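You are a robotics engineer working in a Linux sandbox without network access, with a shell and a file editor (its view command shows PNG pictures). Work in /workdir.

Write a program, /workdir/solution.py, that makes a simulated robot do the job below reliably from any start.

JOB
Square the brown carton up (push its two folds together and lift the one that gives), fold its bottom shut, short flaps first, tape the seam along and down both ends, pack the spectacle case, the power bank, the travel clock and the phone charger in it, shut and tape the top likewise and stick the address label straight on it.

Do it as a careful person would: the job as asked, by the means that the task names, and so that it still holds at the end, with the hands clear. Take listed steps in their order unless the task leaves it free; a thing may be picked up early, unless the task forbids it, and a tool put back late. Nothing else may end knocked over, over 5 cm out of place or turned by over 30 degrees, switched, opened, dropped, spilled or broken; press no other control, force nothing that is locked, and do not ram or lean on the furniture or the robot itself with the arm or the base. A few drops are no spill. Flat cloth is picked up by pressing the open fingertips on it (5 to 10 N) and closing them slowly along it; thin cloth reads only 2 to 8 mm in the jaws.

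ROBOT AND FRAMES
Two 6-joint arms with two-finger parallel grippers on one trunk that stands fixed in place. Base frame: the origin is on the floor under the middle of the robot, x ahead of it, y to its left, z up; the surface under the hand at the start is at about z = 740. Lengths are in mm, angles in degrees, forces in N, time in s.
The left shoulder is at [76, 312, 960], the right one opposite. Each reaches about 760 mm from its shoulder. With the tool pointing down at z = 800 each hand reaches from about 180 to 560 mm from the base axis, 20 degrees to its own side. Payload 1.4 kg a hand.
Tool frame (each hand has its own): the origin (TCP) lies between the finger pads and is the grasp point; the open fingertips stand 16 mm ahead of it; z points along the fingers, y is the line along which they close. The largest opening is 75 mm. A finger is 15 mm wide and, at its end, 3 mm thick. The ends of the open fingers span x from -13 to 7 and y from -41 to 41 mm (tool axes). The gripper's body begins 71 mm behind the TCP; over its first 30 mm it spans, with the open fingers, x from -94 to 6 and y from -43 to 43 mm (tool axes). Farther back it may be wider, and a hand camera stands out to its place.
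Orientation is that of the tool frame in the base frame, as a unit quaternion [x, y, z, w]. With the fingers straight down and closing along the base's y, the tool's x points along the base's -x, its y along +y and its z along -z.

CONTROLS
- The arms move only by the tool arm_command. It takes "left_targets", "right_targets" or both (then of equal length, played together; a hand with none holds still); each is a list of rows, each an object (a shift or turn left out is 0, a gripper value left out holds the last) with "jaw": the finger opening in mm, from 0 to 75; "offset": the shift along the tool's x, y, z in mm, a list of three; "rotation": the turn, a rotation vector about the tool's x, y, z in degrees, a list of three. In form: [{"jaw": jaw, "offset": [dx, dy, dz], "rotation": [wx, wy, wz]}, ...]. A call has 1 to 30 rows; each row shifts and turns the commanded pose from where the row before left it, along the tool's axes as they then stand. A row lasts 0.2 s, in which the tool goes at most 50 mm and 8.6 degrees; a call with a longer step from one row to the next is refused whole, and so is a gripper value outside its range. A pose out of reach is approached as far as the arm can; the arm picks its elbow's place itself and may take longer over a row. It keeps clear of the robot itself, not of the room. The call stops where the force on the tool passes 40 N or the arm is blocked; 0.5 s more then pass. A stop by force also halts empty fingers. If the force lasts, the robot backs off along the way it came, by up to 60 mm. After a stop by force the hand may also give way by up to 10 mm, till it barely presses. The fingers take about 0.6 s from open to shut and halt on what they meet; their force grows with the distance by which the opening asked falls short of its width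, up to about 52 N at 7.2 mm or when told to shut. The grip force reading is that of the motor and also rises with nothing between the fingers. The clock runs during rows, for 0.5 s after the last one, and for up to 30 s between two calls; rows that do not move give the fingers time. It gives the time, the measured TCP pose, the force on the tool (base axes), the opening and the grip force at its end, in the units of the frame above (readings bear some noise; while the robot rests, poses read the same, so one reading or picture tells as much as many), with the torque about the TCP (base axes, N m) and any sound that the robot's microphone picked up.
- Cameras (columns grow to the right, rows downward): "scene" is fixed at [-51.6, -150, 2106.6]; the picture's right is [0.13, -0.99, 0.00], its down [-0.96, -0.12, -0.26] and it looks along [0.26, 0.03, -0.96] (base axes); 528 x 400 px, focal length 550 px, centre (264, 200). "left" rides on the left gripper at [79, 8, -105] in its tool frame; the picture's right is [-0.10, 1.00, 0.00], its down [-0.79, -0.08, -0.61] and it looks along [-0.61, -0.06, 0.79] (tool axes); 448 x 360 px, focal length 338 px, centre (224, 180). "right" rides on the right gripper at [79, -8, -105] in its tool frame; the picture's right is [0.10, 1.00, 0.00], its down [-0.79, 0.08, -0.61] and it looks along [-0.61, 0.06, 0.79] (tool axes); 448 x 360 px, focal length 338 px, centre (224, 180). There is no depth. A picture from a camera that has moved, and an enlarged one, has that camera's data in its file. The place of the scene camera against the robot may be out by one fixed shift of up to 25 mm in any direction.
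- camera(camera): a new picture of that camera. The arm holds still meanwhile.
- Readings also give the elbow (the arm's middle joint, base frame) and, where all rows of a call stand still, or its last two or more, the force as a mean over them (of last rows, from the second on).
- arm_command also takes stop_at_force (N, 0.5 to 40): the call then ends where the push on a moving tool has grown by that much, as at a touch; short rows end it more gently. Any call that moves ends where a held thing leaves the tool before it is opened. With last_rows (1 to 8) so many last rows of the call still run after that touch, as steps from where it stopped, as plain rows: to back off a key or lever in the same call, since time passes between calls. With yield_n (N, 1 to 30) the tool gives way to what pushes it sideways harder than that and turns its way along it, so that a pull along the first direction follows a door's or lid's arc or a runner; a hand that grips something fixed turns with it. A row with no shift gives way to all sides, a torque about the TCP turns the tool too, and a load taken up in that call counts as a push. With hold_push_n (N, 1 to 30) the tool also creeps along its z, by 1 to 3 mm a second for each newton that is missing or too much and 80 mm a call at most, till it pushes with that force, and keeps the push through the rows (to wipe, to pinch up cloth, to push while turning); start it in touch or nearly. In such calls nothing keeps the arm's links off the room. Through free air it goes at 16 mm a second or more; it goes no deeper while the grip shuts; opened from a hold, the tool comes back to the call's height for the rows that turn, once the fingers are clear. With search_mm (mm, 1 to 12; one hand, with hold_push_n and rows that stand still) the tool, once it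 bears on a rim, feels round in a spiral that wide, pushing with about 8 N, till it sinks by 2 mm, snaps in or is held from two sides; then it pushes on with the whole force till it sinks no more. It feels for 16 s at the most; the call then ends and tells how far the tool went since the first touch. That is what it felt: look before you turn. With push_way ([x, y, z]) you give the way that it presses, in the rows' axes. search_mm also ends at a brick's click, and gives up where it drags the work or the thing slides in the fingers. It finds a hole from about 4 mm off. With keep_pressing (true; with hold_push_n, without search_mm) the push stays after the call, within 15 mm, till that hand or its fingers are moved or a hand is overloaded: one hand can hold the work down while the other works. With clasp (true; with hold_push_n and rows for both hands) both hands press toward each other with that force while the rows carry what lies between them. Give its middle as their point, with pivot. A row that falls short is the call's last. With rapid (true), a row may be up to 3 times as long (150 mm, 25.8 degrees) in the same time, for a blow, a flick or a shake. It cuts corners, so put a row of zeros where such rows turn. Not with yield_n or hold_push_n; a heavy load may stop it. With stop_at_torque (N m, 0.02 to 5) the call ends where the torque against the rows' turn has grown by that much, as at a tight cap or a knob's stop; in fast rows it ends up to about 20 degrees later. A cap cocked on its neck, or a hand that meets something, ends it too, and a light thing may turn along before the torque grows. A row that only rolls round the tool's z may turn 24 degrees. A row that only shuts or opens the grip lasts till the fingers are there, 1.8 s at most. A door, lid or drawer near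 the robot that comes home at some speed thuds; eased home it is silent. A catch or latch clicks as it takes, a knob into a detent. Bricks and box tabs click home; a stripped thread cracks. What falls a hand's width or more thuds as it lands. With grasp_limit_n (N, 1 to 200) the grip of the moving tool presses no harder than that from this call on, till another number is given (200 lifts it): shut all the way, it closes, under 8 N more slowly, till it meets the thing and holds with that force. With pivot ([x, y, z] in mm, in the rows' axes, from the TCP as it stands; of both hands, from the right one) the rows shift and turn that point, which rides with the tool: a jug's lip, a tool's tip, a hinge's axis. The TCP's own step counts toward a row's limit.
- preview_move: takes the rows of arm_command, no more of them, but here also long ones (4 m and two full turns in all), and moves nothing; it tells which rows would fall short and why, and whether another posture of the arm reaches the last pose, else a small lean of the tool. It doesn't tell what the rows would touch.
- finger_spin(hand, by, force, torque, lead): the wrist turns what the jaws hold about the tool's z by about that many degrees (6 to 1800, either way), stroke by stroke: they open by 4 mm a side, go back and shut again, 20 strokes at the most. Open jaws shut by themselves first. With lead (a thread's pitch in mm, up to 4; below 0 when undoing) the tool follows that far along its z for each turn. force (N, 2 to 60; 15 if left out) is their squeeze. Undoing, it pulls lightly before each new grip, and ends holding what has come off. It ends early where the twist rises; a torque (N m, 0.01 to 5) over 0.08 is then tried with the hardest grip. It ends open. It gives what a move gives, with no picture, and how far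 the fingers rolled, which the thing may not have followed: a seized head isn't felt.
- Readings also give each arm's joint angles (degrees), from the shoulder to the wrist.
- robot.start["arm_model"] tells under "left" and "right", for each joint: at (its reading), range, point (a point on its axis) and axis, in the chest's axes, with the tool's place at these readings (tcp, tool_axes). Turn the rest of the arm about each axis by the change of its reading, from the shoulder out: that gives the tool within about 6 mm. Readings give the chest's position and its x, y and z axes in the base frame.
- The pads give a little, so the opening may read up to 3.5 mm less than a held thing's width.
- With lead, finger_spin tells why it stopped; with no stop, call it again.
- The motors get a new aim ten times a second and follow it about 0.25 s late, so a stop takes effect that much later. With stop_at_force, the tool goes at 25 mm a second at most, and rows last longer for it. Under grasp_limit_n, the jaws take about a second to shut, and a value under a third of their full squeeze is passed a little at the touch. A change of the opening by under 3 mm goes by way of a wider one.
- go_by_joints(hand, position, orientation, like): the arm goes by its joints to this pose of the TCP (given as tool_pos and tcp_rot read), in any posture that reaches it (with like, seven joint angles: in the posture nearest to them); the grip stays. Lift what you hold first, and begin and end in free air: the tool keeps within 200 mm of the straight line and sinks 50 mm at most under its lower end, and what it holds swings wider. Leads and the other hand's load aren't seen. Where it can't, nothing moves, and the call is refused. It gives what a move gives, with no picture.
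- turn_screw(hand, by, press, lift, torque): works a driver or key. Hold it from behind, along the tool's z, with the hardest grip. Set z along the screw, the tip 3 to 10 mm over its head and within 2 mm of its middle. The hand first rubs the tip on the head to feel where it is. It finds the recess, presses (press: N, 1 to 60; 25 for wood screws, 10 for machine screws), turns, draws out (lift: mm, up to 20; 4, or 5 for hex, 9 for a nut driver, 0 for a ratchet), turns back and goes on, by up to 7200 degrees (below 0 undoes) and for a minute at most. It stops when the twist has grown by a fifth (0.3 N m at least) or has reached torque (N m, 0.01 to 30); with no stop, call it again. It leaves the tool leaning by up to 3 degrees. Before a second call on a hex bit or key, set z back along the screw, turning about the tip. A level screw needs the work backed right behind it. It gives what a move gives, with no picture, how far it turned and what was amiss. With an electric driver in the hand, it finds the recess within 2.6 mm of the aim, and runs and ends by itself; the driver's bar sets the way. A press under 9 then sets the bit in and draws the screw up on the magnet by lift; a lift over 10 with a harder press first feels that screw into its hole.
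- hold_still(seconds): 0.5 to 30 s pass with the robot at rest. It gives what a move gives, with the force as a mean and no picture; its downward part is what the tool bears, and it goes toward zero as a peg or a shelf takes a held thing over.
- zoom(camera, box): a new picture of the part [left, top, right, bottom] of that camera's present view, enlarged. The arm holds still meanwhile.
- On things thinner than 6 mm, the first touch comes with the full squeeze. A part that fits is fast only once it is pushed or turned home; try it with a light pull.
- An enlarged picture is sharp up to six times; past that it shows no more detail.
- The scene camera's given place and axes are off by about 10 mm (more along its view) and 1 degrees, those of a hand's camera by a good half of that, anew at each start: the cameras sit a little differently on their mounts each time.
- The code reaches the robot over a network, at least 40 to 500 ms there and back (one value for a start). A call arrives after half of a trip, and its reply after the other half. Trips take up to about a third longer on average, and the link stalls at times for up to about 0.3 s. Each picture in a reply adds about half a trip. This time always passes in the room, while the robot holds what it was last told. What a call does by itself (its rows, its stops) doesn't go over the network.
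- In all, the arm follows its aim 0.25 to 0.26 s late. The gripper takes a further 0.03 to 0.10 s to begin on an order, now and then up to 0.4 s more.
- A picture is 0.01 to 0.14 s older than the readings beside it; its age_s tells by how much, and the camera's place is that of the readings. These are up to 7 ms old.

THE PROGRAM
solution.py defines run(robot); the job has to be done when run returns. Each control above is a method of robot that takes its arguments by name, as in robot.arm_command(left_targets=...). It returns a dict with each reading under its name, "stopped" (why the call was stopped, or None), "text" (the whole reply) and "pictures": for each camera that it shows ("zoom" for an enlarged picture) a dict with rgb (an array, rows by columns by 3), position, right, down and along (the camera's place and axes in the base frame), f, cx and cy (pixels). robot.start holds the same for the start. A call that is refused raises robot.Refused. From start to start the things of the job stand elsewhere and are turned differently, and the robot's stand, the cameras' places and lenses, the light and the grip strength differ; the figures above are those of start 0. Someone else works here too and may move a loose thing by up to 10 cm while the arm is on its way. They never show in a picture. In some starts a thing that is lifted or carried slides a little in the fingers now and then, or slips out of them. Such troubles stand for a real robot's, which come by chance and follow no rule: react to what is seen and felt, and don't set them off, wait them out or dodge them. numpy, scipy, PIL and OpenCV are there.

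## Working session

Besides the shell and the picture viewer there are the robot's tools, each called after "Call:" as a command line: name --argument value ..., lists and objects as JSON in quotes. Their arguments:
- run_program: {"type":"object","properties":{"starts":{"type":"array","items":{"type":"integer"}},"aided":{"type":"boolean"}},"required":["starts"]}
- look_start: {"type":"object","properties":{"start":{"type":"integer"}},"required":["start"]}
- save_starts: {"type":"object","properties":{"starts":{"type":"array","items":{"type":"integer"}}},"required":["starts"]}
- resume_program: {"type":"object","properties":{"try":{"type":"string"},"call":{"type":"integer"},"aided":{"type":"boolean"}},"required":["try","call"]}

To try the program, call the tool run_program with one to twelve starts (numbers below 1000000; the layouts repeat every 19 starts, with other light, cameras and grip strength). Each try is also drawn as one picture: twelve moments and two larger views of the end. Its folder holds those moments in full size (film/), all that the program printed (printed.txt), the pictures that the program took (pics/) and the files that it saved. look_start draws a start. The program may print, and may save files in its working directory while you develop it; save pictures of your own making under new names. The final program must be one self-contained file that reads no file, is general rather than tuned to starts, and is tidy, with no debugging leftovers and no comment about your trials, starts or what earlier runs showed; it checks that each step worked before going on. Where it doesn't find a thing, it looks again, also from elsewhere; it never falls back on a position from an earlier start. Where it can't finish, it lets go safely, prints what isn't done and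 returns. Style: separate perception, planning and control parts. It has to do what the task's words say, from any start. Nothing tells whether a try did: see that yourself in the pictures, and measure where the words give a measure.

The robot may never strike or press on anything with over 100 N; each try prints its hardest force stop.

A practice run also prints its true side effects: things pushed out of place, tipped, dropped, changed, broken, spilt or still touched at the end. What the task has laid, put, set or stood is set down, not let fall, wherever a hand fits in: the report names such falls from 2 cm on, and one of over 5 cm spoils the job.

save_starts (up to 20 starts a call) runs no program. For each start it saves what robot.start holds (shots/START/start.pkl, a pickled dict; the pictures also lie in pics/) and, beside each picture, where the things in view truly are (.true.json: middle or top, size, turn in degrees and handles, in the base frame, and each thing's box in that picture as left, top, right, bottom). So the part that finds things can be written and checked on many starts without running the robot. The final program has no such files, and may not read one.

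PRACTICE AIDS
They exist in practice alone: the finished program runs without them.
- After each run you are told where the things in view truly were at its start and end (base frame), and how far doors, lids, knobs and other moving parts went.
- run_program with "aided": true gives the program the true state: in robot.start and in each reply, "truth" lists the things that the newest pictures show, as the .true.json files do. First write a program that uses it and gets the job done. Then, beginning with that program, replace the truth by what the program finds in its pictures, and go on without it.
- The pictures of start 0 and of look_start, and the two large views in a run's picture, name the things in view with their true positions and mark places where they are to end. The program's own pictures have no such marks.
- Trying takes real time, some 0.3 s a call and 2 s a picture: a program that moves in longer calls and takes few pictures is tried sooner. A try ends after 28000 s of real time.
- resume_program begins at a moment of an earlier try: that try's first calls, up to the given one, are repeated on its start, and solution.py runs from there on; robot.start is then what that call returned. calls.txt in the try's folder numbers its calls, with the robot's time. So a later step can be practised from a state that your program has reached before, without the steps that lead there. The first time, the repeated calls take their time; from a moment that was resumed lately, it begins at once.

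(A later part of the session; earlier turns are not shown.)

Call:
run_program --starts '[112,113,114,115,116,117,118,108,126,127,129,136]' --aided true

```text
start 112: the program ran to its end; ended at 1053 s after 474 calls; force stops 0; side effects: none; picture: runs/110_start112/film.png
truly, at the start (base frame, mm): spectacle case middle [544.0, 212.0, 757.0], turned 34.0 degrees; brown carton inside top [394.0, -200.0, 818.0], turned -98.0 degrees; power bank middle [349.0, -17.0, 751.0], turned -18.0 degrees; travel clock middle [403.0, 223.0, 753.0], turned 112.0 degrees; phone charger middle [455.0, 21.0, 754.0], turned -12.0 degrees; address label middle [550.0, 33.0, 815.0], turned -80.0 degrees; brown carton left bottom flap middle [358.0, -160.0, 748.0], turned to 0.0 degrees (shut 90.0, open 0.0); brown carton front bottom flap middle [350.0, -194.0, 742.0], turned to 0.0 degrees (shut 90.0, open 0.0); brown carton left wall middle [443.0, -171.0, 748.0], turned to 2.0 degrees (shut 90.0, open 0.0); brown carton back bottom flap middle [330.0, -343.0, 751.0], turned to 0.0 degrees (shut 90.0, open 0.0); brown carton left top flap middle [527.0, -183.0, 748.0], turned to 0.0 degrees (shut 90.0, open 0.0); brown carton back wall middle [418.0, -355.0, 751.0], turned to 178.0 degrees (shut 90.0, open 0.0); brown carton front top flap middle [526.0, -218.0, 742.0], turned to 0.0 degrees (shut 90.0, open 0.0); brown carton back top flap middle [506.0, -366.0, 751.0], turned to 0.0 degrees (shut 90.0, open 0.0); carton leaflet middle [662.0, -267.0, 883.0], turned -90.0 degrees; label feeder middle [576.0, 38.0, 777.0], turned -80.0 degrees
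truly, at the end (base frame, mm): brown carton middle [254.0, -123.0, 862.0], turned -90.0 degrees; spectacle case middle [544.0, 212.0, 757.0], turned 34.0 degrees; brown carton inside top [329.0, -124.0, 909.0], turned -90.0 degrees; power bank middle [388.0, 100.0, 751.0], turned 136.0 degrees; travel clock middle [403.0, 223.0, 753.0], turned 112.0 degrees; phone charger middle [334.0, 157.0, 754.0], turned -135.0 degrees; address label middle [550.0, 34.0, 818.0], turned -80.0 degrees; brown carton right bottom flap middle [328.0, -196.0, 908.0], turned to 93.9 degrees (shut 90.0, open 0.0); brown carton front bottom flap middle [282.0, -124.0, 937.0], turned to 53.5 degrees (shut 90.0, open 0.0); brown carton back bottom flap middle [404.0, -121.0, 955.0], turned to 1.1 degrees (shut 90.0, open 0.0); brown carton right wall middle [330.0, -234.0, 864.0], turned to 91.4 degrees (shut 90.0, open 0.0); brown carton left bottom flap middle [331.0, -48.0, 908.0], turned to 94.5 degrees (shut 90.0, open 0.0); brown carton back wall middle [407.0, -121.0, 866.0], turned to 88.6 degrees (shut 90.0, open 0.0); brown carton left wall middle [331.0, -10.0, 864.0], turned to 91.4 degrees (shut 90.0, open 0.0); brown carton right top flap middle [332.0, -234.0, 779.0], turned to 0.4 degrees (shut 90.0, open 0.0); brown carton front top flap middle [259.0, -123.0, 774.0], turned to 4.0 degrees (shut 90.0, open 0.0)
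truly, parts that move: brown carton left bottom flap turns from 90 (shut) to 0 (open) degrees: 0 at the start, 0 to 156.4 on the way, 94.5 at the end; brown carton front bottom flap turns from 90 (shut) to 0 (open) degrees: 0 at the start, 0 to 90.7 on the way, 53.5 at the end; brown carton left wall turns from 90 (shut) to 0 (open) degrees: 2 at the start, 2 to 135.1 on the way, 91.4 at the end; brown carton back bottom flap turns from 90 (shut) to 0 (open) degrees: 0 at the start, -0.1 to 14.7 on the way, 1.1 at the end; brown carton left top flap turns from 90 (shut) to 0 (open) degrees: 0 at the start, 0 to 1.7 on the way, 0.9 at the end; brown carton back wall turns from 90 (shut) to 0 (open) degrees: 178 at the start, 45 to 178 on the way, 88.6 at the end; brown carton front top flap turns from 90 (shut) to 0 (open) degrees: 0 at the start, -1.5 to 17 on the way, 4 at the end; brown carton back top flap turns from 90 (shut) to 0 (open) degrees: 0 at the start, -3.2 to 1.6 on the way, 1 at the end
1@49 2@78 3@125 4@146 5@176 6@200 7@232 <251> Setback: a flap did not go down
<300> Setback: a flap did not go down
<342> Setback: a flap did not go down
<383> Setback: a flap did not go down
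<424> Setback: a flap did not go down
<474> Setback: the carton is not as it should be
FAIL 7 folding the long bottom flaps 474 Setback('the carton is not as it should be')
real 1432 cpu 172

start 113: the program ran to its end; ended at 1681 s after 689 calls; force stops 0; side effects: none; picture: runs/110_start113/film.png
truly, at the start (base frame, mm): brown carton middle [291.0, -139.0, 742.0], turned -80.0 degrees; spectacle case middle [268.0, 314.0, 757.0], turned 154.0 degrees; brown carton inside top [247.0, -147.0, 818.0], turned -80.0 degrees; power bank middle [264.0, 95.0, 751.0], turned -160.0 degrees; travel clock middle [389.0, 119.0, 753.0], turned -149.0 degrees; phone charger middle [381.0, 346.0, 754.0], turned -49.0 degrees; address label middle [535.0, 215.0, 815.0], turned -94.0 degrees; brown carton left wall middle [286.0, -105.0, 748.0], turned to 2.0 degrees (shut 90.0, open 0.0); brown carton left top flap middle [369.0, -90.0, 748.0], turned to 0.0 degrees (shut 90.0, open 0.0); brown carton front top flap middle [379.0, -124.0, 742.0], turned to 0.0 degrees (shut 90.0, open 0.0); brown carton left bottom flap middle [202.0, -119.0, 748.0], turned to 0.0 degrees (shut 90.0, open 0.0); brown carton front bottom flap middle [204.0, -154.0, 742.0], turned to 0.0 degrees (shut 90.0, open 0.0); brown carton back wall middle [316.0, -287.0, 751.0], turned to 178.0 degrees (shut 90.0, open 0.0); carton leaflet middle [559.0, -191.0, 883.0], turned -91.0 degrees; label feeder middle [561.0, 213.0, 777.0], turned -94.0 degrees; brown carton back top flap middle [404.0, -272.0, 751.0], turned to 0.0 degrees (shut 90.0, open 0.0)
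truly, at the end (base frame, mm): brown carton middle [473.0, -116.0, 792.0], turned -89.0 degrees; address label middle [364.0, -106.0, 845.0], turned -178.0 degrees; brown carton right top flap middle [397.0, -191.0, 839.0], turned to 89.9 degrees (shut 90.0, open 0.0); brown carton right wall middle [398.0, -229.0, 792.0], turned to 89.9 degrees (shut 90.0, open 0.0); red tape gun middle [357.0, -509.0, 769.0], turned 9.0 degrees; brown carton back top flap middle [357.0, -119.0, 843.0], turned to 90.2 degrees (shut 90.0, open 0.0); brown carton back wall middle [319.0, -119.0, 792.0], turned to 90.1 degrees (shut 90.0, open 0.0); brown carton front top flap middle [434.0, -117.0, 843.0], turned to 90.1 degrees (shut 90.0, open 0.0); carton leaflet middle [559.0, -191.0, 883.0], turned -91.0 degrees; brown carton left top flap middle [394.0, -44.0, 839.0], turned to 89.9 degrees (shut 90.0, open 0.0)
truly, parts that move: brown carton left wall turns from 90 (shut) to 0 (open) degrees: 2 at the start, 2 to 135 on the way, 89.9 at the end; brown carton left top flap turns from 90 (shut) to 0 (open) degrees: 0 at the start, 0 to 138.6 on the way, 89.9 at the end; brown carton front top flap turns from 90 (shut) to 0 (open) degrees: 0 at the start, -0.9 to 90.3 on the way, 90.1 at the end; brown carton left bottom flap turns from 90 (shut) to 0 (open) degrees: 0 at the start, 0 to 153.6 on the way, 89.7 at the end; brown carton front bottom flap turns from 90 (shut) to 0 (open) degrees: 0 at the start, 0 to 90.6 on the way, 90 at the end; brown carton back wall turns from 90 (shut) to 0 (open) degrees: 178 at the start, 45 to 178 on the way, 90.1 at the end; brown carton back top flap turns from 90 (shut) to 0 (open) degrees: 0 at the start, 0 to 90.3 on the way, 90.2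 at the end; brown carton back bottom flap turns from 90 (shut) to 0 (open) degrees: 0 at the start, -1.3 to 90.6 on the way, 90 at the end
1@48 2@77 3@115 4@132 5@169 6@193 7@225 8@244 9@313 10@327 11@339 12@386 13@434 14@467 15@513 16@544 17@564 18@626 19@641 20@659 21@682 22@687 23@689 real 2316 cpu 203

start 114: the program ran to its end; ended at 1701 s after 710 calls; force stops 0; side effects: none; picture: runs/110_start114/film.png
truly, at the start (base frame, mm): brown carton middle [270.0, -113.0, 742.0], turned -85.0 degrees; spectacle case middle [346.0, 208.0, 757.0], turned -148.0 degrees; brown carton inside top [226.0, -117.0, 818.0], turned -85.0 degrees; power bank middle [306.0, 68.0, 751.0], turned -61.0 degrees; travel clock middle [428.0, 79.0, 753.0], turned 6.0 degrees; phone charger middle [523.0, 230.0, 754.0], turned -112.0 degrees; address label middle [530.0, 94.0, 815.0], turned -96.0 degrees; brown carton left wall middle [267.0, -78.0, 748.0], turned to 2.0 degrees (shut 90.0, open 0.0); brown carton left top flap middle [352.0, -70.0, 748.0], turned to 0.0 degrees (shut 90.0, open 0.0); brown carton front top flap middle [359.0, -105.0, 742.0], turned to 0.0 degrees (shut 90.0, open 0.0); brown carton left bottom flap middle [183.0, -85.0, 748.0], turned to 0.0 degrees (shut 90.0, open 0.0); brown carton front bottom flap middle [182.0, -120.0, 742.0], turned to 0.0 degrees (shut 90.0, open 0.0); brown carton back wall middle [283.0, -262.0, 751.0], turned to 178.0 degrees (shut 90.0, open 0.0); brown carton back top flap middle [372.0, -254.0, 751.0], turned to 0.0 degrees (shut 90.0, open 0.0); brown carton right wall middle [286.0, -297.0, 744.0], turned to 2.0 degrees (shut 90.0, open 0.0); brown carton back bottom flap middle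 [195.0, -270.0, 751.0], turned to 0.0 degrees (shut 90.0, open 0.0)
truly, at the end (base frame, mm): brown carton middle [487.0, -123.0, 792.0], turned -89.0 degrees; address label middle [379.0, -116.0, 845.0], turned -179.0 degrees; brown carton right top flap middle [413.0, -198.0, 839.0], turned to 90.0 degrees (shut 90.0, open 0.0); brown carton right wall middle [413.0, -236.0, 792.0], turned to 90.6 degrees (shut 90.0, open 0.0); brown carton back top flap middle [372.0, -124.0, 843.0], turned to 90.3 degrees (shut 90.0, open 0.0); red tape gun middle [414.0, -536.0, 769.0], turned 13.0 degrees; brown carton back wall middle [333.0, -125.0, 792.0], turned to 89.4 degrees (shut 90.0, open 0.0); brown carton front top flap middle [449.0, -124.0, 843.0], turned to 90.2 degrees (shut 90.0, open 0.0); carton leaflet middle [571.0, -210.0, 883.0], turned -90.0 degrees; brown carton left top flap middle [408.0, -51.0, 839.0], turned to 90.8 degrees (shut 90.0, open 0.0)
truly, parts that move: brown carton left wall turns from 90 (shut) to 0 (open) degrees: 2 at the start, 2 to 135 on the way, 90.6 at the end; brown carton left top flap turns from 90 (shut) to 0 (open) degrees: 0 at the start, 0 to 151 on the way, 90.8 at the end; brown carton front top flap turns from 90 (shut) to 0 (open) degrees: 0 at the start, -0.7 to 90.3 on the way, 90.2 at the end; brown carton left bottom flap turns from 90 (shut) to 0 (open) degrees: 0 at the start, 0 to 157.4 on the way, 89.7 at the end; brown carton front bottom flap turns from 90 (shut) to 0 (open) degrees: 0 at the start, 0 to 90.7 on the way, 90 at the end; brown carton back wall turns from 90 (shut) to 0 (open) degrees: 178 at the start, 45 to 178 on the way, 89.4 at the end; brown carton back top flap turns from 90 (shut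) to 0 (open) degrees: 0 at the start, -0.7 to 90.4 on the way, 90.3 at the end; brown carton right wall turns from 90 (shut) to 0 (open) degrees: 2 at the start, 2 to 135 on the way, 90.6 at the end
1@49 2@78 3@147 4@164 5@193 6@206 7@238 8@256 9@331 10@344 11@357 12@401 13@442 14@487 15@529 16@560 17@580 18@644 19@658 20@677 21@703 22@708 23@710 real 2251 cpu 229

start 115: the program ran to its end; ended at 1653 s after 721 calls; force stops 0; side effects: none; picture: runs/110_start115/film.png
truly, at the start (base frame, mm): brown carton middle [440.0, -245.0, 742.0], turned -90.0 degrees; spectacle case middle [398.0, 141.0, 757.0], turned -165.0 degrees; brown carton inside top [395.0, -245.0, 818.0], turned -90.0 degrees; power bank middle [323.0, 7.0, 751.0], turned 71.0 degrees; travel clock middle [463.0, -38.0, 753.0], turned -99.0 degrees; phone charger middle [500.0, 135.0, 754.0], turned 37.0 degrees; address label middle [610.0, 20.0, 815.0], turned -90.0 degrees; brown carton left bottom flap middle [355.0, -210.0, 748.0], turned to 0.0 degrees (shut 90.0, open 0.0); brown carton front bottom flap middle [351.0, -245.0, 742.0], turned to 0.0 degrees (shut 90.0, open 0.0); brown carton left wall middle [440.0, -210.0, 748.0], turned to 2.0 degrees (shut 90.0, open 0.0); brown carton back bottom flap middle [351.0, -395.0, 751.0], turned to 0.0 degrees (shut 90.0, open 0.0); brown carton left top flap middle [525.0, -210.0, 748.0], turned to 0.0 degrees (shut 90.0, open 0.0); brown carton front top flap middle [529.0, -245.0, 742.0], turned to 0.0 degrees (shut 90.0, open 0.0); brown carton back wall middle [440.0, -395.0, 751.0], turned to 178.0 degrees (shut 90.0, open 0.0); brown carton right bottom flap middle [355.0, -430.0, 744.0], turned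 to -0.0 degrees (shut 90.0, open 0.0); brown carton right wall middle [440.0, -430.0, 744.0], turned to 2.0 degrees (shut 90.0, open 0.0)
truly, at the end (base frame, mm): brown carton middle [484.0, -126.0, 792.0], turned -89.0 degrees; address label middle [375.0, -115.0, 845.0], turned -178.0 degrees; brown carton right top flap middle [408.0, -201.0, 839.0], turned to 89.9 degrees (shut 90.0, open 0.0); brown carton right wall middle [408.0, -239.0, 792.0], turned to 89.7 degrees (shut 90.0, open 0.0); brown carton back top flap middle [369.0, -128.0, 843.0], turned to 90.2 degrees (shut 90.0, open 0.0); brown carton back wall middle [330.0, -129.0, 792.0], turned to 90.3 degrees (shut 90.0, open 0.0); brown carton front top flap middle [446.0, -127.0, 843.0], turned to 90.1 degrees (shut 90.0, open 0.0); brown carton left top flap middle [406.0, -54.0, 839.0], turned to 89.9 degrees (shut 90.0, open 0.0); red tape gun middle [471.0, -637.0, 769.0], turned 5.0 degrees; carton leaflet middle [668.0, -310.0, 883.0], turned -90.0 degrees
truly, parts that move: brown carton left bottom flap turns from 90 (shut) to 0 (open) degrees: 0 at the start, 0 to 155.9 on the way, 89.7 at the end; brown carton front bottom flap turns from 90 (shut) to 0 (open) degrees: 0 at the start, 0 to 90.6 on the way, 90 at the end; brown carton left wall turns from 90 (shut) to 0 (open) degrees: 2 at the start, 2 to 135 on the way, 89.7 at the end; brown carton back bottom flap turns from 90 (shut) to 0 (open) degrees: 0 at the start, 0 to 90.6 on the way, 90 at the end; brown carton left top flap turns from 90 (shut) to 0 (open) degrees: 0 at the start, 0 to 138.6 on the way, 89.9 at the end; brown carton front top flap turns from 90 (shut) to 0 (open) degrees: 0 at the start, -1.2 to 90.3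 on the way, 90.1 at the end; brown carton back wall turns from 90 (shut) to 0 (open) degrees: 178 at the start, 45 to 178 on the way, 90.3 at the end; brown carton right bottom flap turns from 90 (shut) to 0 (open) degrees: -0 at the start, -0 to 156.1 on the way, 89.7 at the end
1@51 2@80 3@117 4@138 5@167 6@180 7@211 8@229 9@295 10@308 11@321 12@365 13@425 14@468 15@559 16@578 17@598 18@657 19@669 20@687 21@714 22@719 23@721 real 2209 cpu 178

start 116: the program ran to its end; ended at 1529 s after 679 calls; force stops 0; side effects: none; picture: runs/110_start116/film.png
truly, at the start (base frame, mm): brown carton middle [340.0, -145.0, 742.0], turned -90.0 degrees; spectacle case middle [317.0, 196.0, 757.0], turned -174.0 degrees; brown carton inside top [295.0, -145.0, 818.0], turned -90.0 degrees; power bank middle [221.0, 102.0, 751.0], turned -84.0 degrees; travel clock middle [412.0, 9.0, 753.0], turned -96.0 degrees; phone charger middle [345.0, 87.0, 754.0], turned 76.0 degrees; address label middle [510.0, 120.0, 815.0], turned -90.0 degrees; carton leaflet middle [569.0, -210.0, 883.0], turned -90.0 degrees; brown carton back wall middle [340.0, -295.0, 751.0], turned to 178.0 degrees (shut 90.0, open 0.0); brown carton left wall middle [340.0, -110.0, 748.0], turned to 2.0 degrees (shut 90.0, open 0.0); brown carton front top flap middle [429.0, -145.0, 742.0], turned to 0.0 degrees (shut 90.0, open 0.0); brown carton back top flap middle [429.0, -295.0, 751.0], turned to 0.0 degrees (shut 90.0, open 0.0); brown carton left top flap middle [425.0, -110.0, 748.0], turned to 0.0 degrees (shut 90.0, open 0.0); brown carton right wall middle [340.0, -330.0, 744.0], turned to 2.0 degrees (shut 90.0, open 0.0); brown carton front bottom flap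 middle [251.0, -145.0, 742.0], turned to 0.0 degrees (shut 90.0, open 0.0); brown carton right top flap middle [425.0, -330.0, 744.0], turned to -0.0 degrees (shut 90.0, open 0.0)
truly, at the end (base frame, mm): brown carton middle [478.0, -123.0, 792.0], turned -89.0 degrees; address label middle [370.0, -114.0, 845.0], turned -179.0 degrees; brown carton right top flap middle [403.0, -198.0, 839.0], turned to 89.9 degrees (shut 90.0, open 0.0); brown carton right wall middle [404.0, -236.0, 792.0], turned to 89.8 degrees (shut 90.0, open 0.0); red tape gun middle [386.0, -543.0, 769.0], turned 8.0 degrees; brown carton back top flap middle [363.0, -126.0, 843.0], turned to 90.2 degrees (shut 90.0, open 0.0); brown carton back wall middle [325.0, -126.0, 792.0], turned to 90.2 degrees (shut 90.0, open 0.0); brown carton front top flap middle [440.0, -124.0, 843.0], turned to 90.2 degrees (shut 90.0, open 0.0); carton leaflet middle [569.0, -210.0, 883.0], turned -90.0 degrees; brown carton left top flap middle [400.0, -51.0, 839.0], turned to 89.9 degrees (shut 90.0, open 0.0); label feeder middle [536.0, 120.0, 777.0], turned -90.0 degrees
truly, parts that move: brown carton back wall turns from 90 (shut) to 0 (open) degrees: 178 at the start, 45 to 178 on the way, 90.2 at the end; brown carton left wall turns from 90 (shut) to 0 (open) degrees: 2 at the start, 2 to 135 on the way, 89.8 at the end; brown carton front top flap turns from 90 (shut) to 0 (open) degrees: 0 at the start, -2.4 to 90.3 on the way, 90.2 at the end; brown carton back top flap turns from 90 (shut) to 0 (open) degrees: 0 at the start, 0 to 90.3 on the way, 90.2 at the end; brown carton left top flap turns from 90 (shut) to 0 (open) degrees: 0 at the start, 0 to 138.6 on the way, 89.9 at the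 end; brown carton right wall turns from 90 (shut) to 0 (open) degrees: 2 at the start, 2 to 135 on the way, 89.8 at the end; brown carton front bottom flap turns from 90 (shut) to 0 (open) degrees: 0 at the start, 0 to 90.6 on the way, 90 at the end; brown carton right top flap turns from 90 (shut) to 0 (open) degrees: -0 at the start, -0 to 138.6 on the way, 89.9 at the end
1@47 2@76 3@115 4@132 5@162 6@175 7@207 8@225 9@290 10@303 11@316 12@364 13@411 14@454 15@497 16@528 17@549 18@614 19@628 20@647 21@672 22@677 23@679 real 2116 cpu 209

start 117: the program ran to its end; ended at 1803 s after 812 calls; force stops 0; side effects: lost case on the floor; lost case was dropped, not set down; spectacle case was let fall 74 cm into its place; picture: runs/110_start117/film.png
truly, at the start (base frame, mm): spectacle case middle [427.0, 91.0, 757.0], turned -119.0 degrees; brown carton inside top [440.0, -264.0, 818.0], turned -89.0 degrees; power bank middle [577.0, 191.0, 751.0], turned 172.0 degrees; travel clock middle [466.0, -63.0, 753.0], turned 156.0 degrees; phone charger middle [557.0, 1.0, 754.0], turned -57.0 degrees; address label middle [683.0, 41.0, 815.0], turned -95.0 degrees; brown carton left bottom flap middle [399.0, -229.0, 748.0], turned to 0.0 degrees (shut 90.0, open 0.0); brown carton front bottom flap middle [396.0, -265.0, 742.0], turned to 0.0 degrees (shut 90.0, open 0.0); brown carton back bottom flap middle [398.0, -415.0, 751.0], turned to 0.0 degrees (shut 90.0, open 0.0); brown carton left wall middle [484.0, -228.0, 748.0], turned to 2.0 degrees (shut 90.0, open 0.0); brown carton back wall middle [487.0, -413.0, 751.0], turned to 178.0 degrees (shut 90.0, open 0.0); brown carton left top flap middle [569.0, -227.0, 748.0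], turned to 0.0 degrees (shut 90.0, open 0.0); brown carton front top flap middle [574.0, -262.0, 742.0], turned to 0.0 degrees (shut 90.0, open 0.0); brown carton back top flap middle [576.0, -412.0, 751.0], turned to 0.0 degrees (shut 90.0, open 0.0); carton leaflet middle [705.0, -270.0, 883.0], turned -92.0 degrees
truly, at the end (base frame, mm): brown carton middle [494.0, -127.0, 792.0], turned -88.0 degrees; spectacle case middle [424.0, 147.0, 17.0], turned -83.0 degrees; brown carton inside top [417.0, -130.0, 748.0], turned -88.0 degrees; power bank middle [577.0, 191.0, 751.0], turned 172.0 degrees; travel clock middle [473.0, 102.0, 753.0], turned 178.0 degrees; phone charger middle [400.0, 87.0, 754.0], turned 96.0 degrees; address label middle [683.0, 41.0, 815.0], turned -95.0 degrees; red tape gun middle [396.0, -690.0, 769.0], turned 28.0 degrees; brown carton left top flap middle [413.0, -17.0, 877.0], turned to -0.0 degrees (shut 90.0, open 0.0); brown carton left wall middle [413.0, -17.0, 792.0], turned to 91.0 degrees (shut 90.0, open 0.0); brown carton back top flap middle [341.0, -130.0, 881.0], turned to 1.3 degrees (shut 90.0, open 0.0); brown carton back wall middle [340.0, -130.0, 792.0], turned to 89.0 degrees (shut 90.0, open 0.0); brown carton left bottom flap middle [414.0, -55.0, 747.0], turned to 91.7 degrees (shut 90.0, open 0.0); brown carton front top flap middle [494.0, -127.0, 881.0], turned to 0.1 degrees (shut 90.0, open 0.0); brown carton back bottom flap middle [378.0, -128.0, 742.0], turned to 90.1 degrees (shut 90.0, open 0.0)
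truly, parts that move: brown carton left bottom flap turns from 90 (shut) to 0 (open) degrees: 0 at the start, 0 to 154 on the way, 91.7 at the end; brown carton front bottom flap turns from 90 (shut) to 0 (open) degrees: 0 at the start, 0 to 90.6 on the way, 90.5 at the end; brown carton back bottom flap turns from 90 (shut) to 0 (open) degrees: 0 at the start, 0 to 90.5 on the way, 90.1 at the end; brown carton left wall turns from 90 (shut) to 0 (open) degrees: 2 at the start, 2 to 135 on the way, 91 at the end; brown carton back wall turns from 90 (shut) to 0 (open) degrees: 178 at the start, 45 to 178 on the way, 89 at the end; brown carton left top flap turns from 90 (shut) to 0 (open) degrees: 0 at the start, 0 to 0 on the way, -0 at the end; brown carton front top flap turns from 90 (shut) to 0 (open) degrees: 0 at the start, 0 to 2.5 on the way, 0.1 at the end; brown carton back top flap turns from 90 (shut) to 0 (open) degrees: 0 at the start, -1 to 2.1 on the way, 1.3 at the end
1@51 2@80 3@139 4@160 5@190 6@204 7@235 8@254 9@326 10@338 11@351 <436> Setback: the spectacle case could not be gripped
<578> Setback: the spectacle case could not be gripped
<608> Setback: the spectacle case could not be gripped
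<645> Setback: the spectacle case could not be gripped
<729> Setback: the spectacle case could not be gripped
<812> Setback: the spectacle case could not be gripped
FAIL 11 packing the spectacle case 812 Setback('the spectacle case could not be gripped')
real 2343 cpu 396

start 118: the program ran to its end; ended at 1689 s after 653 calls; force stops 0; side effects: none; picture: runs/110_start118/film.png
truly, at the start (base frame, mm): spectacle case middle [428.0, 152.0, 757.0], turned -109.0 degrees; brown carton inside top [326.0, -250.0, 818.0], turned -101.0 degrees; power bank middle [299.0, -6.0, 751.0], turned 149.0 degrees; travel clock middle [418.0, -35.0, 753.0], turned 119.0 degrees; address label middle [589.0, 67.0, 815.0], turned -86.0 degrees; brown carton left wall middle [376.0, -225.0, 748.0], turned to 2.0 degrees (shut 90.0, open 0.0); brown carton left bottom flap middle [293.0, -208.0, 748.0], turned to 0.0 degrees (shut 90.0, open 0.0); brown carton front bottom flap middle [282.0, -242.0, 742.0], turned to 0.0 degrees (shut 90.0, open 0.0); brown carton left top flap middle [460.0, -241.0, 748.0], turned to 0.0 degrees (shut 90.0, open 0.0); brown carton front top flap middle [457.0, -276.0, 742.0], turned to 0.0 degrees (shut 90.0, open 0.0); brown carton back wall middle [340.0, -406.0, 751.0], turned to 178.0 degrees (shut 90.0, open 0.0); brown carton back bottom flap middle [253.0, -389.0, 751.0], turned to 0.0 degrees (shut 90.0, open 0.0); carton leaflet middle [598.0, -236.0, 883.0], turned -87.0 degrees; brown carton back top flap middle [427.0, -423.0, 751.0], turned to 0.0 degrees (shut 90.0, open 0.0); brown carton right wall middle [333.0, -441.0, 744.0], turned to 2.0 degrees (shut 90.0, open 0.0); brown carton right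 bottom flap middle [250.0, -424.0, 744.0], turned to -0.0 degrees (shut 90.0, open 0.0)
truly, at the end (base frame, mm): brown carton middle [499.0, -118.0, 792.0], turned -89.0 degrees; address label middle [389.0, -109.0, 845.0], turned -178.0 degrees; brown carton right top flap middle [424.0, -194.0, 839.0], turned to 89.9 degrees (shut 90.0, open 0.0); brown carton right wall middle [425.0, -232.0, 792.0], turned to 89.8 degrees (shut 90.0, open 0.0); brown carton back top flap middle [384.0, -121.0, 843.0], turned to 90.2 degrees (shut 90.0, open 0.0); brown carton back wall middle [346.0, -122.0, 792.0], turned to 90.2 degrees (shut 90.0, open 0.0); brown carton front top flap middle [461.0, -119.0, 843.0], turned to 90.1 degrees (shut 90.0, open 0.0); red tape gun middle [467.0, -579.0, 769.0], turned -8.0 degrees; carton leaflet middle [603.0, -236.0, 883.0], turned -88.0 degrees; brown carton left top flap middle [421.0, -47.0, 839.0], turned to 89.9 degrees (shut 90.0, open 0.0)
truly, parts that move: brown carton left wall turns from 90 (shut) to 0 (open) degrees: 2 at the start, 2 to 135 on the way, 89.8 at the end; brown carton left bottom flap turns from 90 (shut) to 0 (open) degrees: 0 at the start, 0 to 158.5 on the way, 89.7 at the end; brown carton front bottom flap turns from 90 (shut) to 0 (open) degrees: 0 at the start, 0 to 90.7 on the way, 90 at the end; brown carton left top flap turns from 90 (shut) to 0 (open) degrees: 0 at the start, 0 to 138.6 on the way, 89.9 at the end; brown carton front top flap turns from 90 (shut) to 0 (open) degrees: 0 at the start, -1.7 to 90.3 on the way, 90.1 at the end; brown carton back wall turns from 90 (shut) to 0 (open) degrees: 178 at the start, 45 to 178 on the way, 90.2 at the end; brown carton back bottom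 flap turns from 90 (shut) to 0 (open) degrees: 0 at the start, 0 to 90.7 on the way, 90 at the end; brown carton back top flap turns from 90 (shut) to 0 (open) degrees: 0 at the start, 0 to 90.3 on the way, 90.2 at the end
1@52 2@81 3@118 4@133 5@165 6@178 7@210 8@229 9@297 10@310 11@323 12@369 13@409 14@434 15@482 16@514 17@533 18@587 19@600 20@622 21@646 22@651 23@653 real 2194 cpu 177

start 108: the program ran to its end; ended at 1556 s after 740 calls; force stops 0; side effects: none; picture: runs/110_start108/film.png
truly, at the start (base frame, mm): spectacle case middle [377.0, 145.0, 757.0], turned -88.0 degrees; brown carton inside top [420.0, -214.0, 818.0], turned -90.0 degrees; power bank middle [359.0, -1.0, 751.0], turned -166.0 degrees; travel clock middle [492.0, 5.0, 753.0], turned 170.0 degrees; phone charger middle [503.0, 162.0, 754.0], turned -113.0 degrees; address label middle [608.0, 130.0, 815.0], turned -71.0 degrees; brown carton left bottom flap middle [379.0, -179.0, 748.0], turned to 0.0 degrees (shut 90.0, open 0.0); brown carton front bottom flap middle [376.0, -215.0, 742.0], turned to 0.0 degrees (shut 90.0, open 0.0); brown carton back bottom flap middle [377.0, -364.0, 751.0], turned to 0.0 degrees (shut 90.0, open 0.0); brown carton left wall middle [464.0, -179.0, 748.0], turned to 2.0 degrees (shut 90.0, open 0.0); brown carton right bottom flap middle [381.0, -400.0, 744.0], turned to -0.0 degrees (shut 90.0, open 0.0); brown carton back wall middle [466.0, -364.0, 751.0], turned to 178.0 degrees (shut 90.0, open 0.0); brown carton right wall middle [466.0, -399.0, 744.0], turned to 2.0 degrees (shut 90.0, open 0.0); brown carton left top flap middle [549.0, -178.0, 748.0], turned to 0.0 degrees (shut 90.0, open 0.0); brown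 carton front top flap middle [553.0, -213.0, 742.0], turned to 0.0 degrees (shut 90.0, open 0.0); brown carton back top flap middle [554.0, -363.0, 751.0], turned to 0.0 degrees (shut 90.0, open 0.0)
truly, at the end (base frame, mm): brown carton middle [488.0, -124.0, 792.0], turned -89.0 degrees; address label middle [381.0, -115.0, 845.0], turned -178.0 degrees; brown carton right top flap middle [413.0, -200.0, 839.0], turned to 90.0 degrees (shut 90.0, open 0.0); brown carton right wall middle [414.0, -238.0, 792.0], turned to 89.7 degrees (shut 90.0, open 0.0); brown carton back top flap middle [373.0, -128.0, 843.0], turned to 90.3 degrees (shut 90.0, open 0.0); brown carton back wall middle [334.0, -129.0, 792.0], turned to 90.3 degrees (shut 90.0, open 0.0); brown carton front top flap middle [450.0, -125.0, 843.0], turned to 90.2 degrees (shut 90.0, open 0.0); brown carton left top flap middle [409.0, -53.0, 839.0], turned to 90.0 degrees (shut 90.0, open 0.0); red tape gun middle [558.0, -573.0, 769.0], turned 9.0 degrees
truly, parts that move: brown carton left bottom flap turns from 90 (shut) to 0 (open) degrees: 0 at the start, 0 to 155.7 on the way, 89.7 at the end; brown carton front bottom flap turns from 90 (shut) to 0 (open) degrees: 0 at the start, 0 to 90.7 on the way, 90 at the end; brown carton back bottom flap turns from 90 (shut) to 0 (open) degrees: 0 at the start, 0 to 90.6 on the way, 90 at the end; brown carton left wall turns from 90 (shut) to 0 (open) degrees: 2 at the start, 2 to 135 on the way, 89.7 at the end; brown carton right bottom flap turns from 90 (shut) to 0 (open) degrees: -0 at the start, -0 to 157.6 on the way, 89.7 at the end; brown carton back wall turns from 90 (shut) to 0 (open) degrees: 178 at the start, 45 to 178 on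 the way, 90.3 at the end; brown carton right wall turns from 90 (shut) to 0 (open) degrees: 2 at the start, 2 to 135 on the way, 89.7 at the end; brown carton left top flap turns from 90 (shut) to 0 (open) degrees: 0 at the start, 0 to 138.6 on the way, 90 at the end
1@49 2@106 3@145 4@163 5@193 6@207 7@238 8@257 9@326 10@339 11@353 12@411 13@455 14@504 15@554 16@572 17@591 18@670 19@686 20@707 21@733 22@738 23@740 real 2087 cpu 146

start 126: the program ran to its end; ended at 1554 s after 677 calls; force stops 0; side effects: none; picture: runs/110_start126/film.png
truly, at the start (base frame, mm): spectacle case middle [369.0, 173.0, 757.0], turned 14.0 degrees; brown carton inside top [445.0, -195.0, 818.0], turned -90.0 degrees; power bank middle [445.0, 24.0, 751.0], turned 100.0 degrees; travel clock middle [546.0, 218.0, 753.0], turned -15.0 degrees; phone charger middle [571.0, 114.0, 754.0], turned 31.0 degrees; address label middle [660.0, 70.0, 815.0], turned -90.0 degrees; brown carton front bottom flap middle [401.0, -195.0, 742.0], turned to 0.0 degrees (shut 90.0, open 0.0); brown carton left bottom flap middle [405.0, -160.0, 748.0], turned to 0.0 degrees (shut 90.0, open 0.0); brown carton back bottom flap middle [401.0, -345.0, 751.0], turned to 0.0 degrees (shut 90.0, open 0.0); brown carton left wall middle [490.0, -160.0, 748.0], turned to 2.0 degrees (shut 90.0, open 0.0); brown carton back wall middle [490.0, -345.0, 751.0], turned to 178.0 degrees (shut 90.0, open 0.0); brown carton left top flap middle [575.0, -160.0, 748.0], turned to 0.0 degrees (shut 90.0, open 0.0); brown carton front top flap middle [579.0, -195.0, 742.0], turned to 0.0 degrees (shut 90.0, open 0.0); brown carton back top flap middle [579.0, -345.0, 751.0], turned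 to 0.0 degrees (shut 90.0, open 0.0); carton leaflet middle [718.0, -260.0, 883.0], turned -90.0 degrees
truly, at the end (base frame, mm): brown carton middle [490.0, -121.0, 792.0], turned -91.0 degrees; address label middle [382.0, -110.0, 845.0], turned 179.0 degrees; brown carton right top flap middle [413.0, -195.0, 839.0], turned to 89.9 degrees (shut 90.0, open 0.0); brown carton right wall middle [412.0, -233.0, 792.0], turned to 89.8 degrees (shut 90.0, open 0.0); brown carton back top flap middle [375.0, -121.0, 843.0], turned to 90.2 degrees (shut 90.0, open 0.0); brown carton back wall middle [337.0, -120.0, 792.0], turned to 90.2 degrees (shut 90.0, open 0.0); brown carton front top flap middle [452.0, -121.0, 843.0], turned to 90.1 degrees (shut 90.0, open 0.0); brown carton left top flap middle [414.0, -47.0, 839.0], turned to 89.9 degrees (shut 90.0, open 0.0); red tape gun middle [528.0, -593.0, 769.0], turned 11.0 degrees
truly, parts that move: brown carton front bottom flap turns from 90 (shut) to 0 (open) degrees: 0 at the start, -0.7 to 90.6 on the way, 90 at the end; brown carton left bottom flap turns from 90 (shut) to 0 (open) degrees: 0 at the start, 0 to 155.3 on the way, 89.7 at the end; brown carton back bottom flap turns from 90 (shut) to 0 (open) degrees: 0 at the start, 0 to 90.6 on the way, 90 at the end; brown carton left wall turns from 90 (shut) to 0 (open) degrees: 2 at the start, 2 to 135 on the way, 89.8 at the end; brown carton back wall turns from 90 (shut) to 0 (open) degrees: 178 at the start, 45 to 178 on the way, 90.2 at the end; brown carton left top flap turns from 90 (shut) to 0 (open) degrees: 0 at the start, 0 to 138.6 on the way, 89.9 at the end; brown carton front top flap turns from 90 (shut) to 0 (open) degrees: 0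 at the start, -2.2 to 90.3 on the way, 90.1 at the end; brown carton back top flap turns from 90 (shut) to 0 (open) degrees: 0 at the start, -1.1 to 90.3 on the way, 90.2 at the end
1@49 2@78 3@98 4@119 5@150 6@163 7@195 8@214 9@287 10@299 11@312 12@362 13@409 14@455 15@508 16@527 17@547 18@608 19@623 20@644 21@670 22@675 23@677 real 2122 cpu 188

start 127: the program ran to its end; ended at 1760 s after 801 calls; force stops 0; side effects: none; picture: runs/110_start127/film.png
truly, at the start (base frame, mm): brown carton middle [465.0, -214.0, 742.0], turned -90.0 degrees; spectacle case middle [377.0, 145.0, 757.0], turned -88.0 degrees; brown carton inside top [420.0, -214.0, 818.0], turned -90.0 degrees; power bank middle [359.0, -1.0, 751.0], turned -166.0 degrees; travel clock middle [492.0, 5.0, 753.0], turned 170.0 degrees; phone charger middle [503.0, 162.0, 754.0], turned -113.0 degrees; address label middle [608.0, 130.0, 815.0], turned -71.0 degrees; brown carton left bottom flap middle [379.0, -179.0, 748.0], turned to 0.0 degrees (shut 90.0, open 0.0); brown carton front bottom flap middle [376.0, -215.0, 742.0], turned to 0.0 degrees (shut 90.0, open 0.0); brown carton left wall middle [464.0, -179.0, 748.0], turned to 2.0 degrees (shut 90.0, open 0.0); brown carton back bottom flap middle [377.0, -364.0, 751.0], turned to 0.0 degrees (shut 90.0, open 0.0); brown carton back wall middle [466.0, -364.0, 751.0], turned to 178.0 degrees (shut 90.0, open 0.0); brown carton left top flap middle [549.0, -178.0, 748.0], turned to 0.0 degrees (shut 90.0, open 0.0); brown carton front top flap middle [553.0, -213.0, 742.0], turned to 0.0 degrees (shut 90.0, open 0.0); brown carton back top flap middle [554.0, -363.0, 751.0], turned to 0.0 degrees (shut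 90.0, open 0.0); carton leaflet middle [668.0, -260.0, 883.0], turned -90.0 degrees
truly, at the end (base frame, mm): brown carton middle [482.0, -122.0, 792.0], turned -88.0 degrees; address label middle [375.0, -114.0, 845.0], turned -178.0 degrees; brown carton right top flap middle [407.0, -198.0, 839.0], turned to 90.0 degrees (shut 90.0, open 0.0); brown carton right wall middle [408.0, -236.0, 792.0], turned to 89.7 degrees (shut 90.0, open 0.0); brown carton back top flap middle [366.0, -126.0, 843.0], turned to 90.3 degrees (shut 90.0, open 0.0); brown carton back wall middle [328.0, -127.0, 792.0], turned to 90.3 degrees (shut 90.0, open 0.0); brown carton front top flap middle [444.0, -123.0, 843.0], turned to 90.1 degrees (shut 90.0, open 0.0); brown carton left top flap middle [403.0, -51.0, 839.0], turned to 90.0 degrees (shut 90.0, open 0.0); red tape gun middle [553.0, -579.0, 769.0], turned 9.0 degrees
truly, parts that move: brown carton left bottom flap turns from 90 (shut) to 0 (open) degrees: 0 at the start, 0 to 155.8 on the way, 89.7 at the end; brown carton front bottom flap turns from 90 (shut) to 0 (open) degrees: 0 at the start, 0 to 90.6 on the way, 90 at the end; brown carton left wall turns from 90 (shut) to 0 (open) degrees: 2 at the start, 2 to 135 on the way, 89.7 at the end; brown carton back bottom flap turns from 90 (shut) to 0 (open) degrees: 0 at the start, 0 to 90.6 on the way, 90 at the end; brown carton back wall turns from 90 (shut) to 0 (open) degrees: 178 at the start, 45 to 178 on the way, 90.3 at the end; brown carton left top flap turns from 90 (shut) to 0 (open) degrees: 0 at the start, 0 to 138.6 on the way, 90 at the end; brown carton front top flap turns from 90 (shut) to 0 (open) degrees: 0 at the start, -0.9 to 90.3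 on the way, 90.1 at the end; brown carton back top flap turns from 90 (shut) to 0 (open) degrees: 0 at the start, -1.1 to 90.3 on the way, 90.3 at the end
1@48 2@78 3@118 <135> Setback: stopped in row 4 (right hand): the held thing left the tool; the commanded pose is now the measured one
4@176 5@206 6@220 7@252 8@271 <320> Setback: the tape did not run on
9@406 10@419 11@433 12@491 13@541 14@587 15@637 16@656 17@675 18@733 19@749 20@768 21@794 22@799 23@801 real 2347 cpu 190

start 129: the program ran to its end; ended at 1710 s after 673 calls; force stops 0; side effects: none; picture: runs/110_start129/film.png
truly, at the start (base frame, mm): brown carton middle [340.0, -245.0, 742.0], turned -90.0 degrees; spectacle case middle [285.0, 133.0, 757.0], turned -29.0 degrees; brown carton inside top [295.0, -245.0, 818.0], turned -90.0 degrees; power bank middle [253.0, -72.0, 751.0], turned -87.0 degrees; travel clock middle [400.0, -81.0, 753.0], turned 34.0 degrees; phone charger middle [400.0, 153.0, 754.0], turned 34.0 degrees; address label middle [510.0, 20.0, 815.0], turned -90.0 degrees; brown carton left wall middle [340.0, -210.0, 748.0], turned to 2.0 degrees (shut 90.0, open 0.0); brown carton left bottom flap middle [255.0, -210.0, 748.0], turned to 0.0 degrees (shut 90.0, open 0.0); brown carton front bottom flap middle [251.0, -245.0, 742.0], turned to 0.0 degrees (shut 90.0, open 0.0); brown carton left top flap middle [425.0, -210.0, 748.0], turned to 0.0 degrees (shut 90.0, open 0.0); brown carton front top flap middle [429.0, -245.0, 742.0], turned to 0.0 degrees (shut 90.0, open 0.0); brown carton back wall middle [340.0, -395.0, 751.0], turned to 178.0 degrees (shut 90.0, open 0.0); carton leaflet middle [568.0, -310.0, 883.0], turned -90.0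 degrees; brown carton back bottom flap middle [251.0, -395.0, 751.0], turned to 0.0 degrees (shut 90.0, open 0.0); label feeder middle [536.0, 20.0, 777.0], turned -90.0 degrees
truly, at the end (base frame, mm): brown carton middle [466.0, -141.0, 792.0], turned -88.0 degrees; address label middle [362.0, -139.0, 845.0], turned -177.0 degrees; brown carton right top flap middle [392.0, -217.0, 839.0], turned to 90.0 degrees (shut 90.0, open 0.0); brown carton right wall middle [393.0, -255.0, 792.0], turned to 90.1 degrees (shut 90.0, open 0.0); brown carton back top flap middle [350.0, -144.0, 843.0], turned to 90.3 degrees (shut 90.0, open 0.0); brown carton back wall middle [312.0, -146.0, 792.0], turned to 89.9 degrees (shut 90.0, open 0.0); brown carton front top flap middle [428.0, -142.0, 843.0], turned to 90.2 degrees (shut 90.0, open 0.0); carton leaflet middle [568.0, -310.0, 883.0], turned -90.0 degrees; brown carton left top flap middle [386.0, -70.0, 839.0], turned to 90.0 degrees (shut 90.0, open 0.0); red tape gun middle [381.0, -640.0, 769.0], turned 7.0 degrees; brown carton left wall middle [385.0, -31.0, 792.0], turned to 90.1 degrees (shut 90.0, open 0.0)
truly, parts that move: brown carton left wall turns from 90 (shut) to 0 (open) degrees: 2 at the start, 2 to 135.1 on the way, 90.1 at the end; brown carton left bottom flap turns from 90 (shut) to 0 (open) degrees: 0 at the start, 0 to 155.5 on the way, 89.7 at the end; brown carton front bottom flap turns from 90 (shut) to 0 (open) degrees: 0 at the start, 0 to 90.6 on the way, 90 at the end; brown carton left top flap turns from 90 (shut) to 0 (open) degrees: 0 at the start, 0 to 138.6 on the way, 90 at the end; brown carton front top flap turns from 90 (shut) to 0 (open) degrees: 0 at the start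, -1.5 to 90.3 on the way, 90.2 at the end; brown carton back wall turns from 90 (shut) to 0 (open) degrees: 178 at the start, 45 to 178 on the way, 89.9 at the end; brown carton back bottom flap turns from 90 (shut) to 0 (open) degrees: 0 at the start, 0 to 90.6 on the way, 90 at the end; brown carton back top flap turns from 90 (shut) to 0 (open) degrees: 0 at the start, -0.9 to 90.3 on the way, 90.3 at the end
1@49 2@78 3@110 4@130 <142> Setback: stopped in row 4 (left hand): the arm was blocked (hand on something outside); the commanded pose is now the measured one
5@179 6@192 7@223 8@242 9@308 10@321 11@334 12@379 13@430 14@455 15@500 16@530 17@550 18@607 19@622 20@641 21@666 22@671 23@673 real 2326 cpu 219

start 136: the program ran to its end; ended at 1495 s after 650 calls; force stops 0; side effects: none; picture: runs/110_start136/film.png
truly, at the start (base frame, mm): spectacle case middle [427.0, 91.0, 757.0], turned -119.0 degrees; brown carton inside top [440.0, -264.0, 818.0], turned -89.0 degrees; power bank middle [577.0, 191.0, 751.0], turned 172.0 degrees; travel clock middle [466.0, -63.0, 753.0], turned 156.0 degrees; phone charger middle [557.0, 1.0, 754.0], turned -57.0 degrees; address label middle [683.0, 41.0, 815.0], turned -95.0 degrees; brown carton front bottom flap middle [396.0, -265.0, 742.0], turned to 0.0 degrees (shut 90.0, open 0.0); brown carton back bottom flap middle [398.0, -415.0, 751.0], turned to 0.0 degrees (shut 90.0, open 0.0); brown carton left bottom flap middle [399.0, -229.0, 748.0], turned to 0.0 degrees (shut 90.0, open 0.0); brown carton back wall middle [487.0, -413.0, 751.0], turned to 178.0 degrees (shut 90.0, open 0.0); brown carton left wall middle [484.0, -228.0, 748.0], turned to 2.0 degrees (shut 90.0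, open 0.0); brown carton front top flap middle [574.0, -262.0, 742.0], turned to 0.0 degrees (shut 90.0, open 0.0); brown carton left top flap middle [569.0, -227.0, 748.0], turned to 0.0 degrees (shut 90.0, open 0.0); brown carton back top flap middle [576.0, -412.0, 751.0], turned to 0.0 degrees (shut 90.0, open 0.0); carton leaflet middle [705.0, -270.0, 883.0], turned -92.0 degrees; red tape gun middle [523.0, -642.0, 769.0], turned 28.0 degrees
truly, at the end (base frame, mm): brown carton middle [501.0, -127.0, 792.0], turned -92.0 degrees; spectacle case middle [377.0, 130.0, 766.0], turned -76.0 degrees; power bank middle [577.0, 191.0, 751.0], turned 172.0 degrees; travel clock middle [476.0, 108.0, 753.0], turned 92.0 degrees; phone charger middle [475.0, 204.0, 754.0], turned -5.0 degrees; address label middle [683.0, 41.0, 815.0], turned -95.0 degrees; brown carton left top flap middle [428.0, -12.0, 878.0], turned to -0.0 degrees (shut 90.0, open 0.0); brown carton left wall middle [428.0, -12.0, 793.0], turned to 90.6 degrees (shut 90.0, open 0.0); brown carton back top flap middle [349.0, -120.0, 882.0], turned to 1.3 degrees (shut 90.0, open 0.0); brown carton left bottom flap middle [426.0, -50.0, 748.0], turned to 92.9 degrees (shut 90.0, open 0.0); brown carton back wall middle [348.0, -120.0, 793.0], turned to 89.4 degrees (shut 90.0, open 0.0); brown carton right top flap middle [421.0, -235.0, 878.0], turned to -0.0 degrees (shut 90.0, open 0.0); brown carton front top flap middle [502.0, -127.0, 881.0], turned to -0.1 degrees (shut 90.0, open 0.0); brown carton back bottom flap middle [385.0, -122.0, 742.0], turned to 89.7 degrees (shut 90.0, open 0.0); brown carton right wall middle [421.0, -235.0, 793.0], turned to 90.6 degrees (shut 90.0, open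 0.0); brown carton front bottom flap middle [463.0, -126.0, 742.0], turned to 90.5 degrees (shut 90.0, open 0.0)
truly, parts that move: brown carton front bottom flap turns from 90 (shut) to 0 (open) degrees: 0 at the start, -0.4 to 90.7 on the way, 90.5 at the end; brown carton back bottom flap turns from 90 (shut) to 0 (open) degrees: 0 at the start, 0 to 90.6 on the way, 89.7 at the end; brown carton left bottom flap turns from 90 (shut) to 0 (open) degrees: 0 at the start, 0 to 156.6 on the way, 92.9 at the end; brown carton back wall turns from 90 (shut) to 0 (open) degrees: 178 at the start, 45 to 178 on the way, 89.4 at the end; brown carton left wall turns from 90 (shut) to 0 (open) degrees: 2 at the start, 2 to 135 on the way, 90.6 at the end; brown carton front top flap turns from 90 (shut) to 0 (open) degrees: 0 at the start, -1.5 to 1.1 on the way, -0.1 at the end; brown carton left top flap turns from 90 (shut) to 0 (open) degrees: 0 at the start, 0 to 0 on the way, -0 at the end; brown carton back top flap turns from 90 (shut) to 0 (open) degrees: 0 at the start, 0 to 3 on the way, 1.3 at the end
1@50 2@79 3@132 4@153 5@182 6@195 7@227 8@246 9@315 10@327 11@340 <435> Setback: the spectacle case could not be gripped
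<491> Setback: the spectacle case could not be gripped
<532> Setback: the spectacle case could not be gripped
<567> Setback: the spectacle case could not be gripped
<604> Setback: the spectacle case could not be gripped
<650> Setback: the spectacle case could not be gripped
FAIL 11 packing the spectacle case 650 Setback('the spectacle case could not be gripped')
real 1995 cpu 308
```

```bash
cd /workdir; grep "^#" runs/110_start136/log.txt | awk '$2>=340 && $2<=440' | cut -c1-130 | head -40; echo; grep "^#" runs/110_start117/log.txt | awk '$2>=351 && $2<=420' | cut -c1-130 | head -24
```

```text
# 340 DONE 10 clock 805.2 real 1101.1 cpu 102.5
# 340 STEP 11 packing the spectacle case
# 340 packing spectacle case {yaw=1.9} 3.4 r0J6=110
# 341 shift plan spectacle case [7.5 5.9 8.2 7.1]
# 344 spot spectacle case 1.1 390,189/-89 err 4.5,-12.2/0.6
# 348 grasp [ 0.1 -0.6 -1.3]
# 349 spot spectacle case 0.6 388,189/-88 err 3.1,-12.1/2.0
# 354 set down [ 1.8 -0.1  4. ] 51.6
# 361 spot spectacle case 1.2 366,90/-61 err -15.5,-17.9/0.7
# 364 spot spectacle case 1.1 385,112/-61 err 3.7,4.0/0.6
# 365 shift plan spectacle case [7.5 5.9]
# 368 spot spectacle case 1.1 390,98/-61 err 9.1,-10.1/0.7
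# 371 spot spectacle case 1.1 386,109/-62 err 5.3,0.9/0.0
# 371 shift plan spectacle case [7.5 7. ]
# 376 grasp [-1.   0.  -1.2]
# 381 set down [ 1.4 -0.4  4.4] 51.6
# 388 spot spectacle case 1.2 354,80/-73 err -15.1,-17.5/-0.2
# 391 spot spectacle case 1.1 375,100/-73 err 5.6,3.5/-0.1
# 392 shift plan spectacle case [7.5 5.9]
# 395 spot spectacle case 1.1 377,84/-73 err 7.8,-13.3/-0.3
# 398 spot spectacle case 1.2 374,97/-74 err 4.8,-0.3/-0.7
# 398 shift plan spectacle case [7.5 5.9]
# 403 grasp [ 0.2  1.3 -1. ]
# 408 set down [3.3 3.1 4.3] 51.6
# 421 grasp [-4.5 -5.1 -6.4]
# 428 spot spectacle case 0.8 383,101/-62 err 3.3,-1.0/-0.7
# 432 spot spectacle case 0.8 368,103/-61 err -19.6,-3.5/0.2
# 435 spot spectacle case 0.8 378,105/-61 err 0.0,5.4/0.0
# 435 SETBACK the spectacle case could not be gripped | <lambda>:2762 pack:2635 pick_up:2128
# 440 carton 0.94 427,-118/-1.5 c88.5 f[0 0 0 0] err [2.5 4.6 1.9] | bbf:90? bw:89 carton 501,-127,792 y-92 t90 fbf:90? lbf:93 lw:
# 440 packing spectacle case {yaw=1.9} 3.4 r0J6=110

# 351 DONE 10 clock 800.2 real 1068.9 cpu 76.4
# 351 STEP 11 packing the spectacle case
# 351 packing spectacle case {yaw=0.0} 0.1 
# 352 shift plan spectacle case [50.1 81.3]
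# 355 spot spectacle case 1.2 387,192/1 err 7.0,0.5/-0.0
# 362 grasp [-0.1  1.9  0.2]
# 363 spot spectacle case 1.0 386,193/1 err 5.8,0.7/0.0
# 368 set down [ 0.7 -4.3 33.3] 51.3
# 375 spot spectacle case 0.7 388,118/-61 err 19.1,-26.0/3.2
# 378 spot spectacle case 1.0 375,153/-55 err 5.5,8.8/8.7
# 382 spot spectacle case 0.5 373,135/-65 err 3.7,-9.0/-1.4
# 385 spot spectacle case 1.0 377,153/-57 err 8.2,8.8/7.0
# 386 shift plan spectacle case [51.5 55.3]
# 389 spot spectacle case 0.5 381,140/-57 err 12.1,-3.7/7.1
# 394 grasp [ 0.5 -0.4 -0. ]
# 395 spot spectacle case 0.4 384,157/-43 err 14.8,8.2/19.1
# 401 spot spectacle case 0.9 382,141/-57 err 13.1,-8.3/5.2
# 401 shift plan spectacle case [55.7 48. ]
# 404 spot spectacle case 0.5 398,116/-57 err 29.3,-32.9/5.1
# 407 spot spectacle case 0.9 379,145/-58 err 10.1,-3.9/3.6
# 407 shift plan spectacle case [51.5 59.9]
# 413 grasp [0.8 0.1 0.7]
# 420 spot spectacle case 1.0 382,152/-57 err 10.1,-0.6/4.0
# 420 shift plan spectacle case [52.3 81.4]
```

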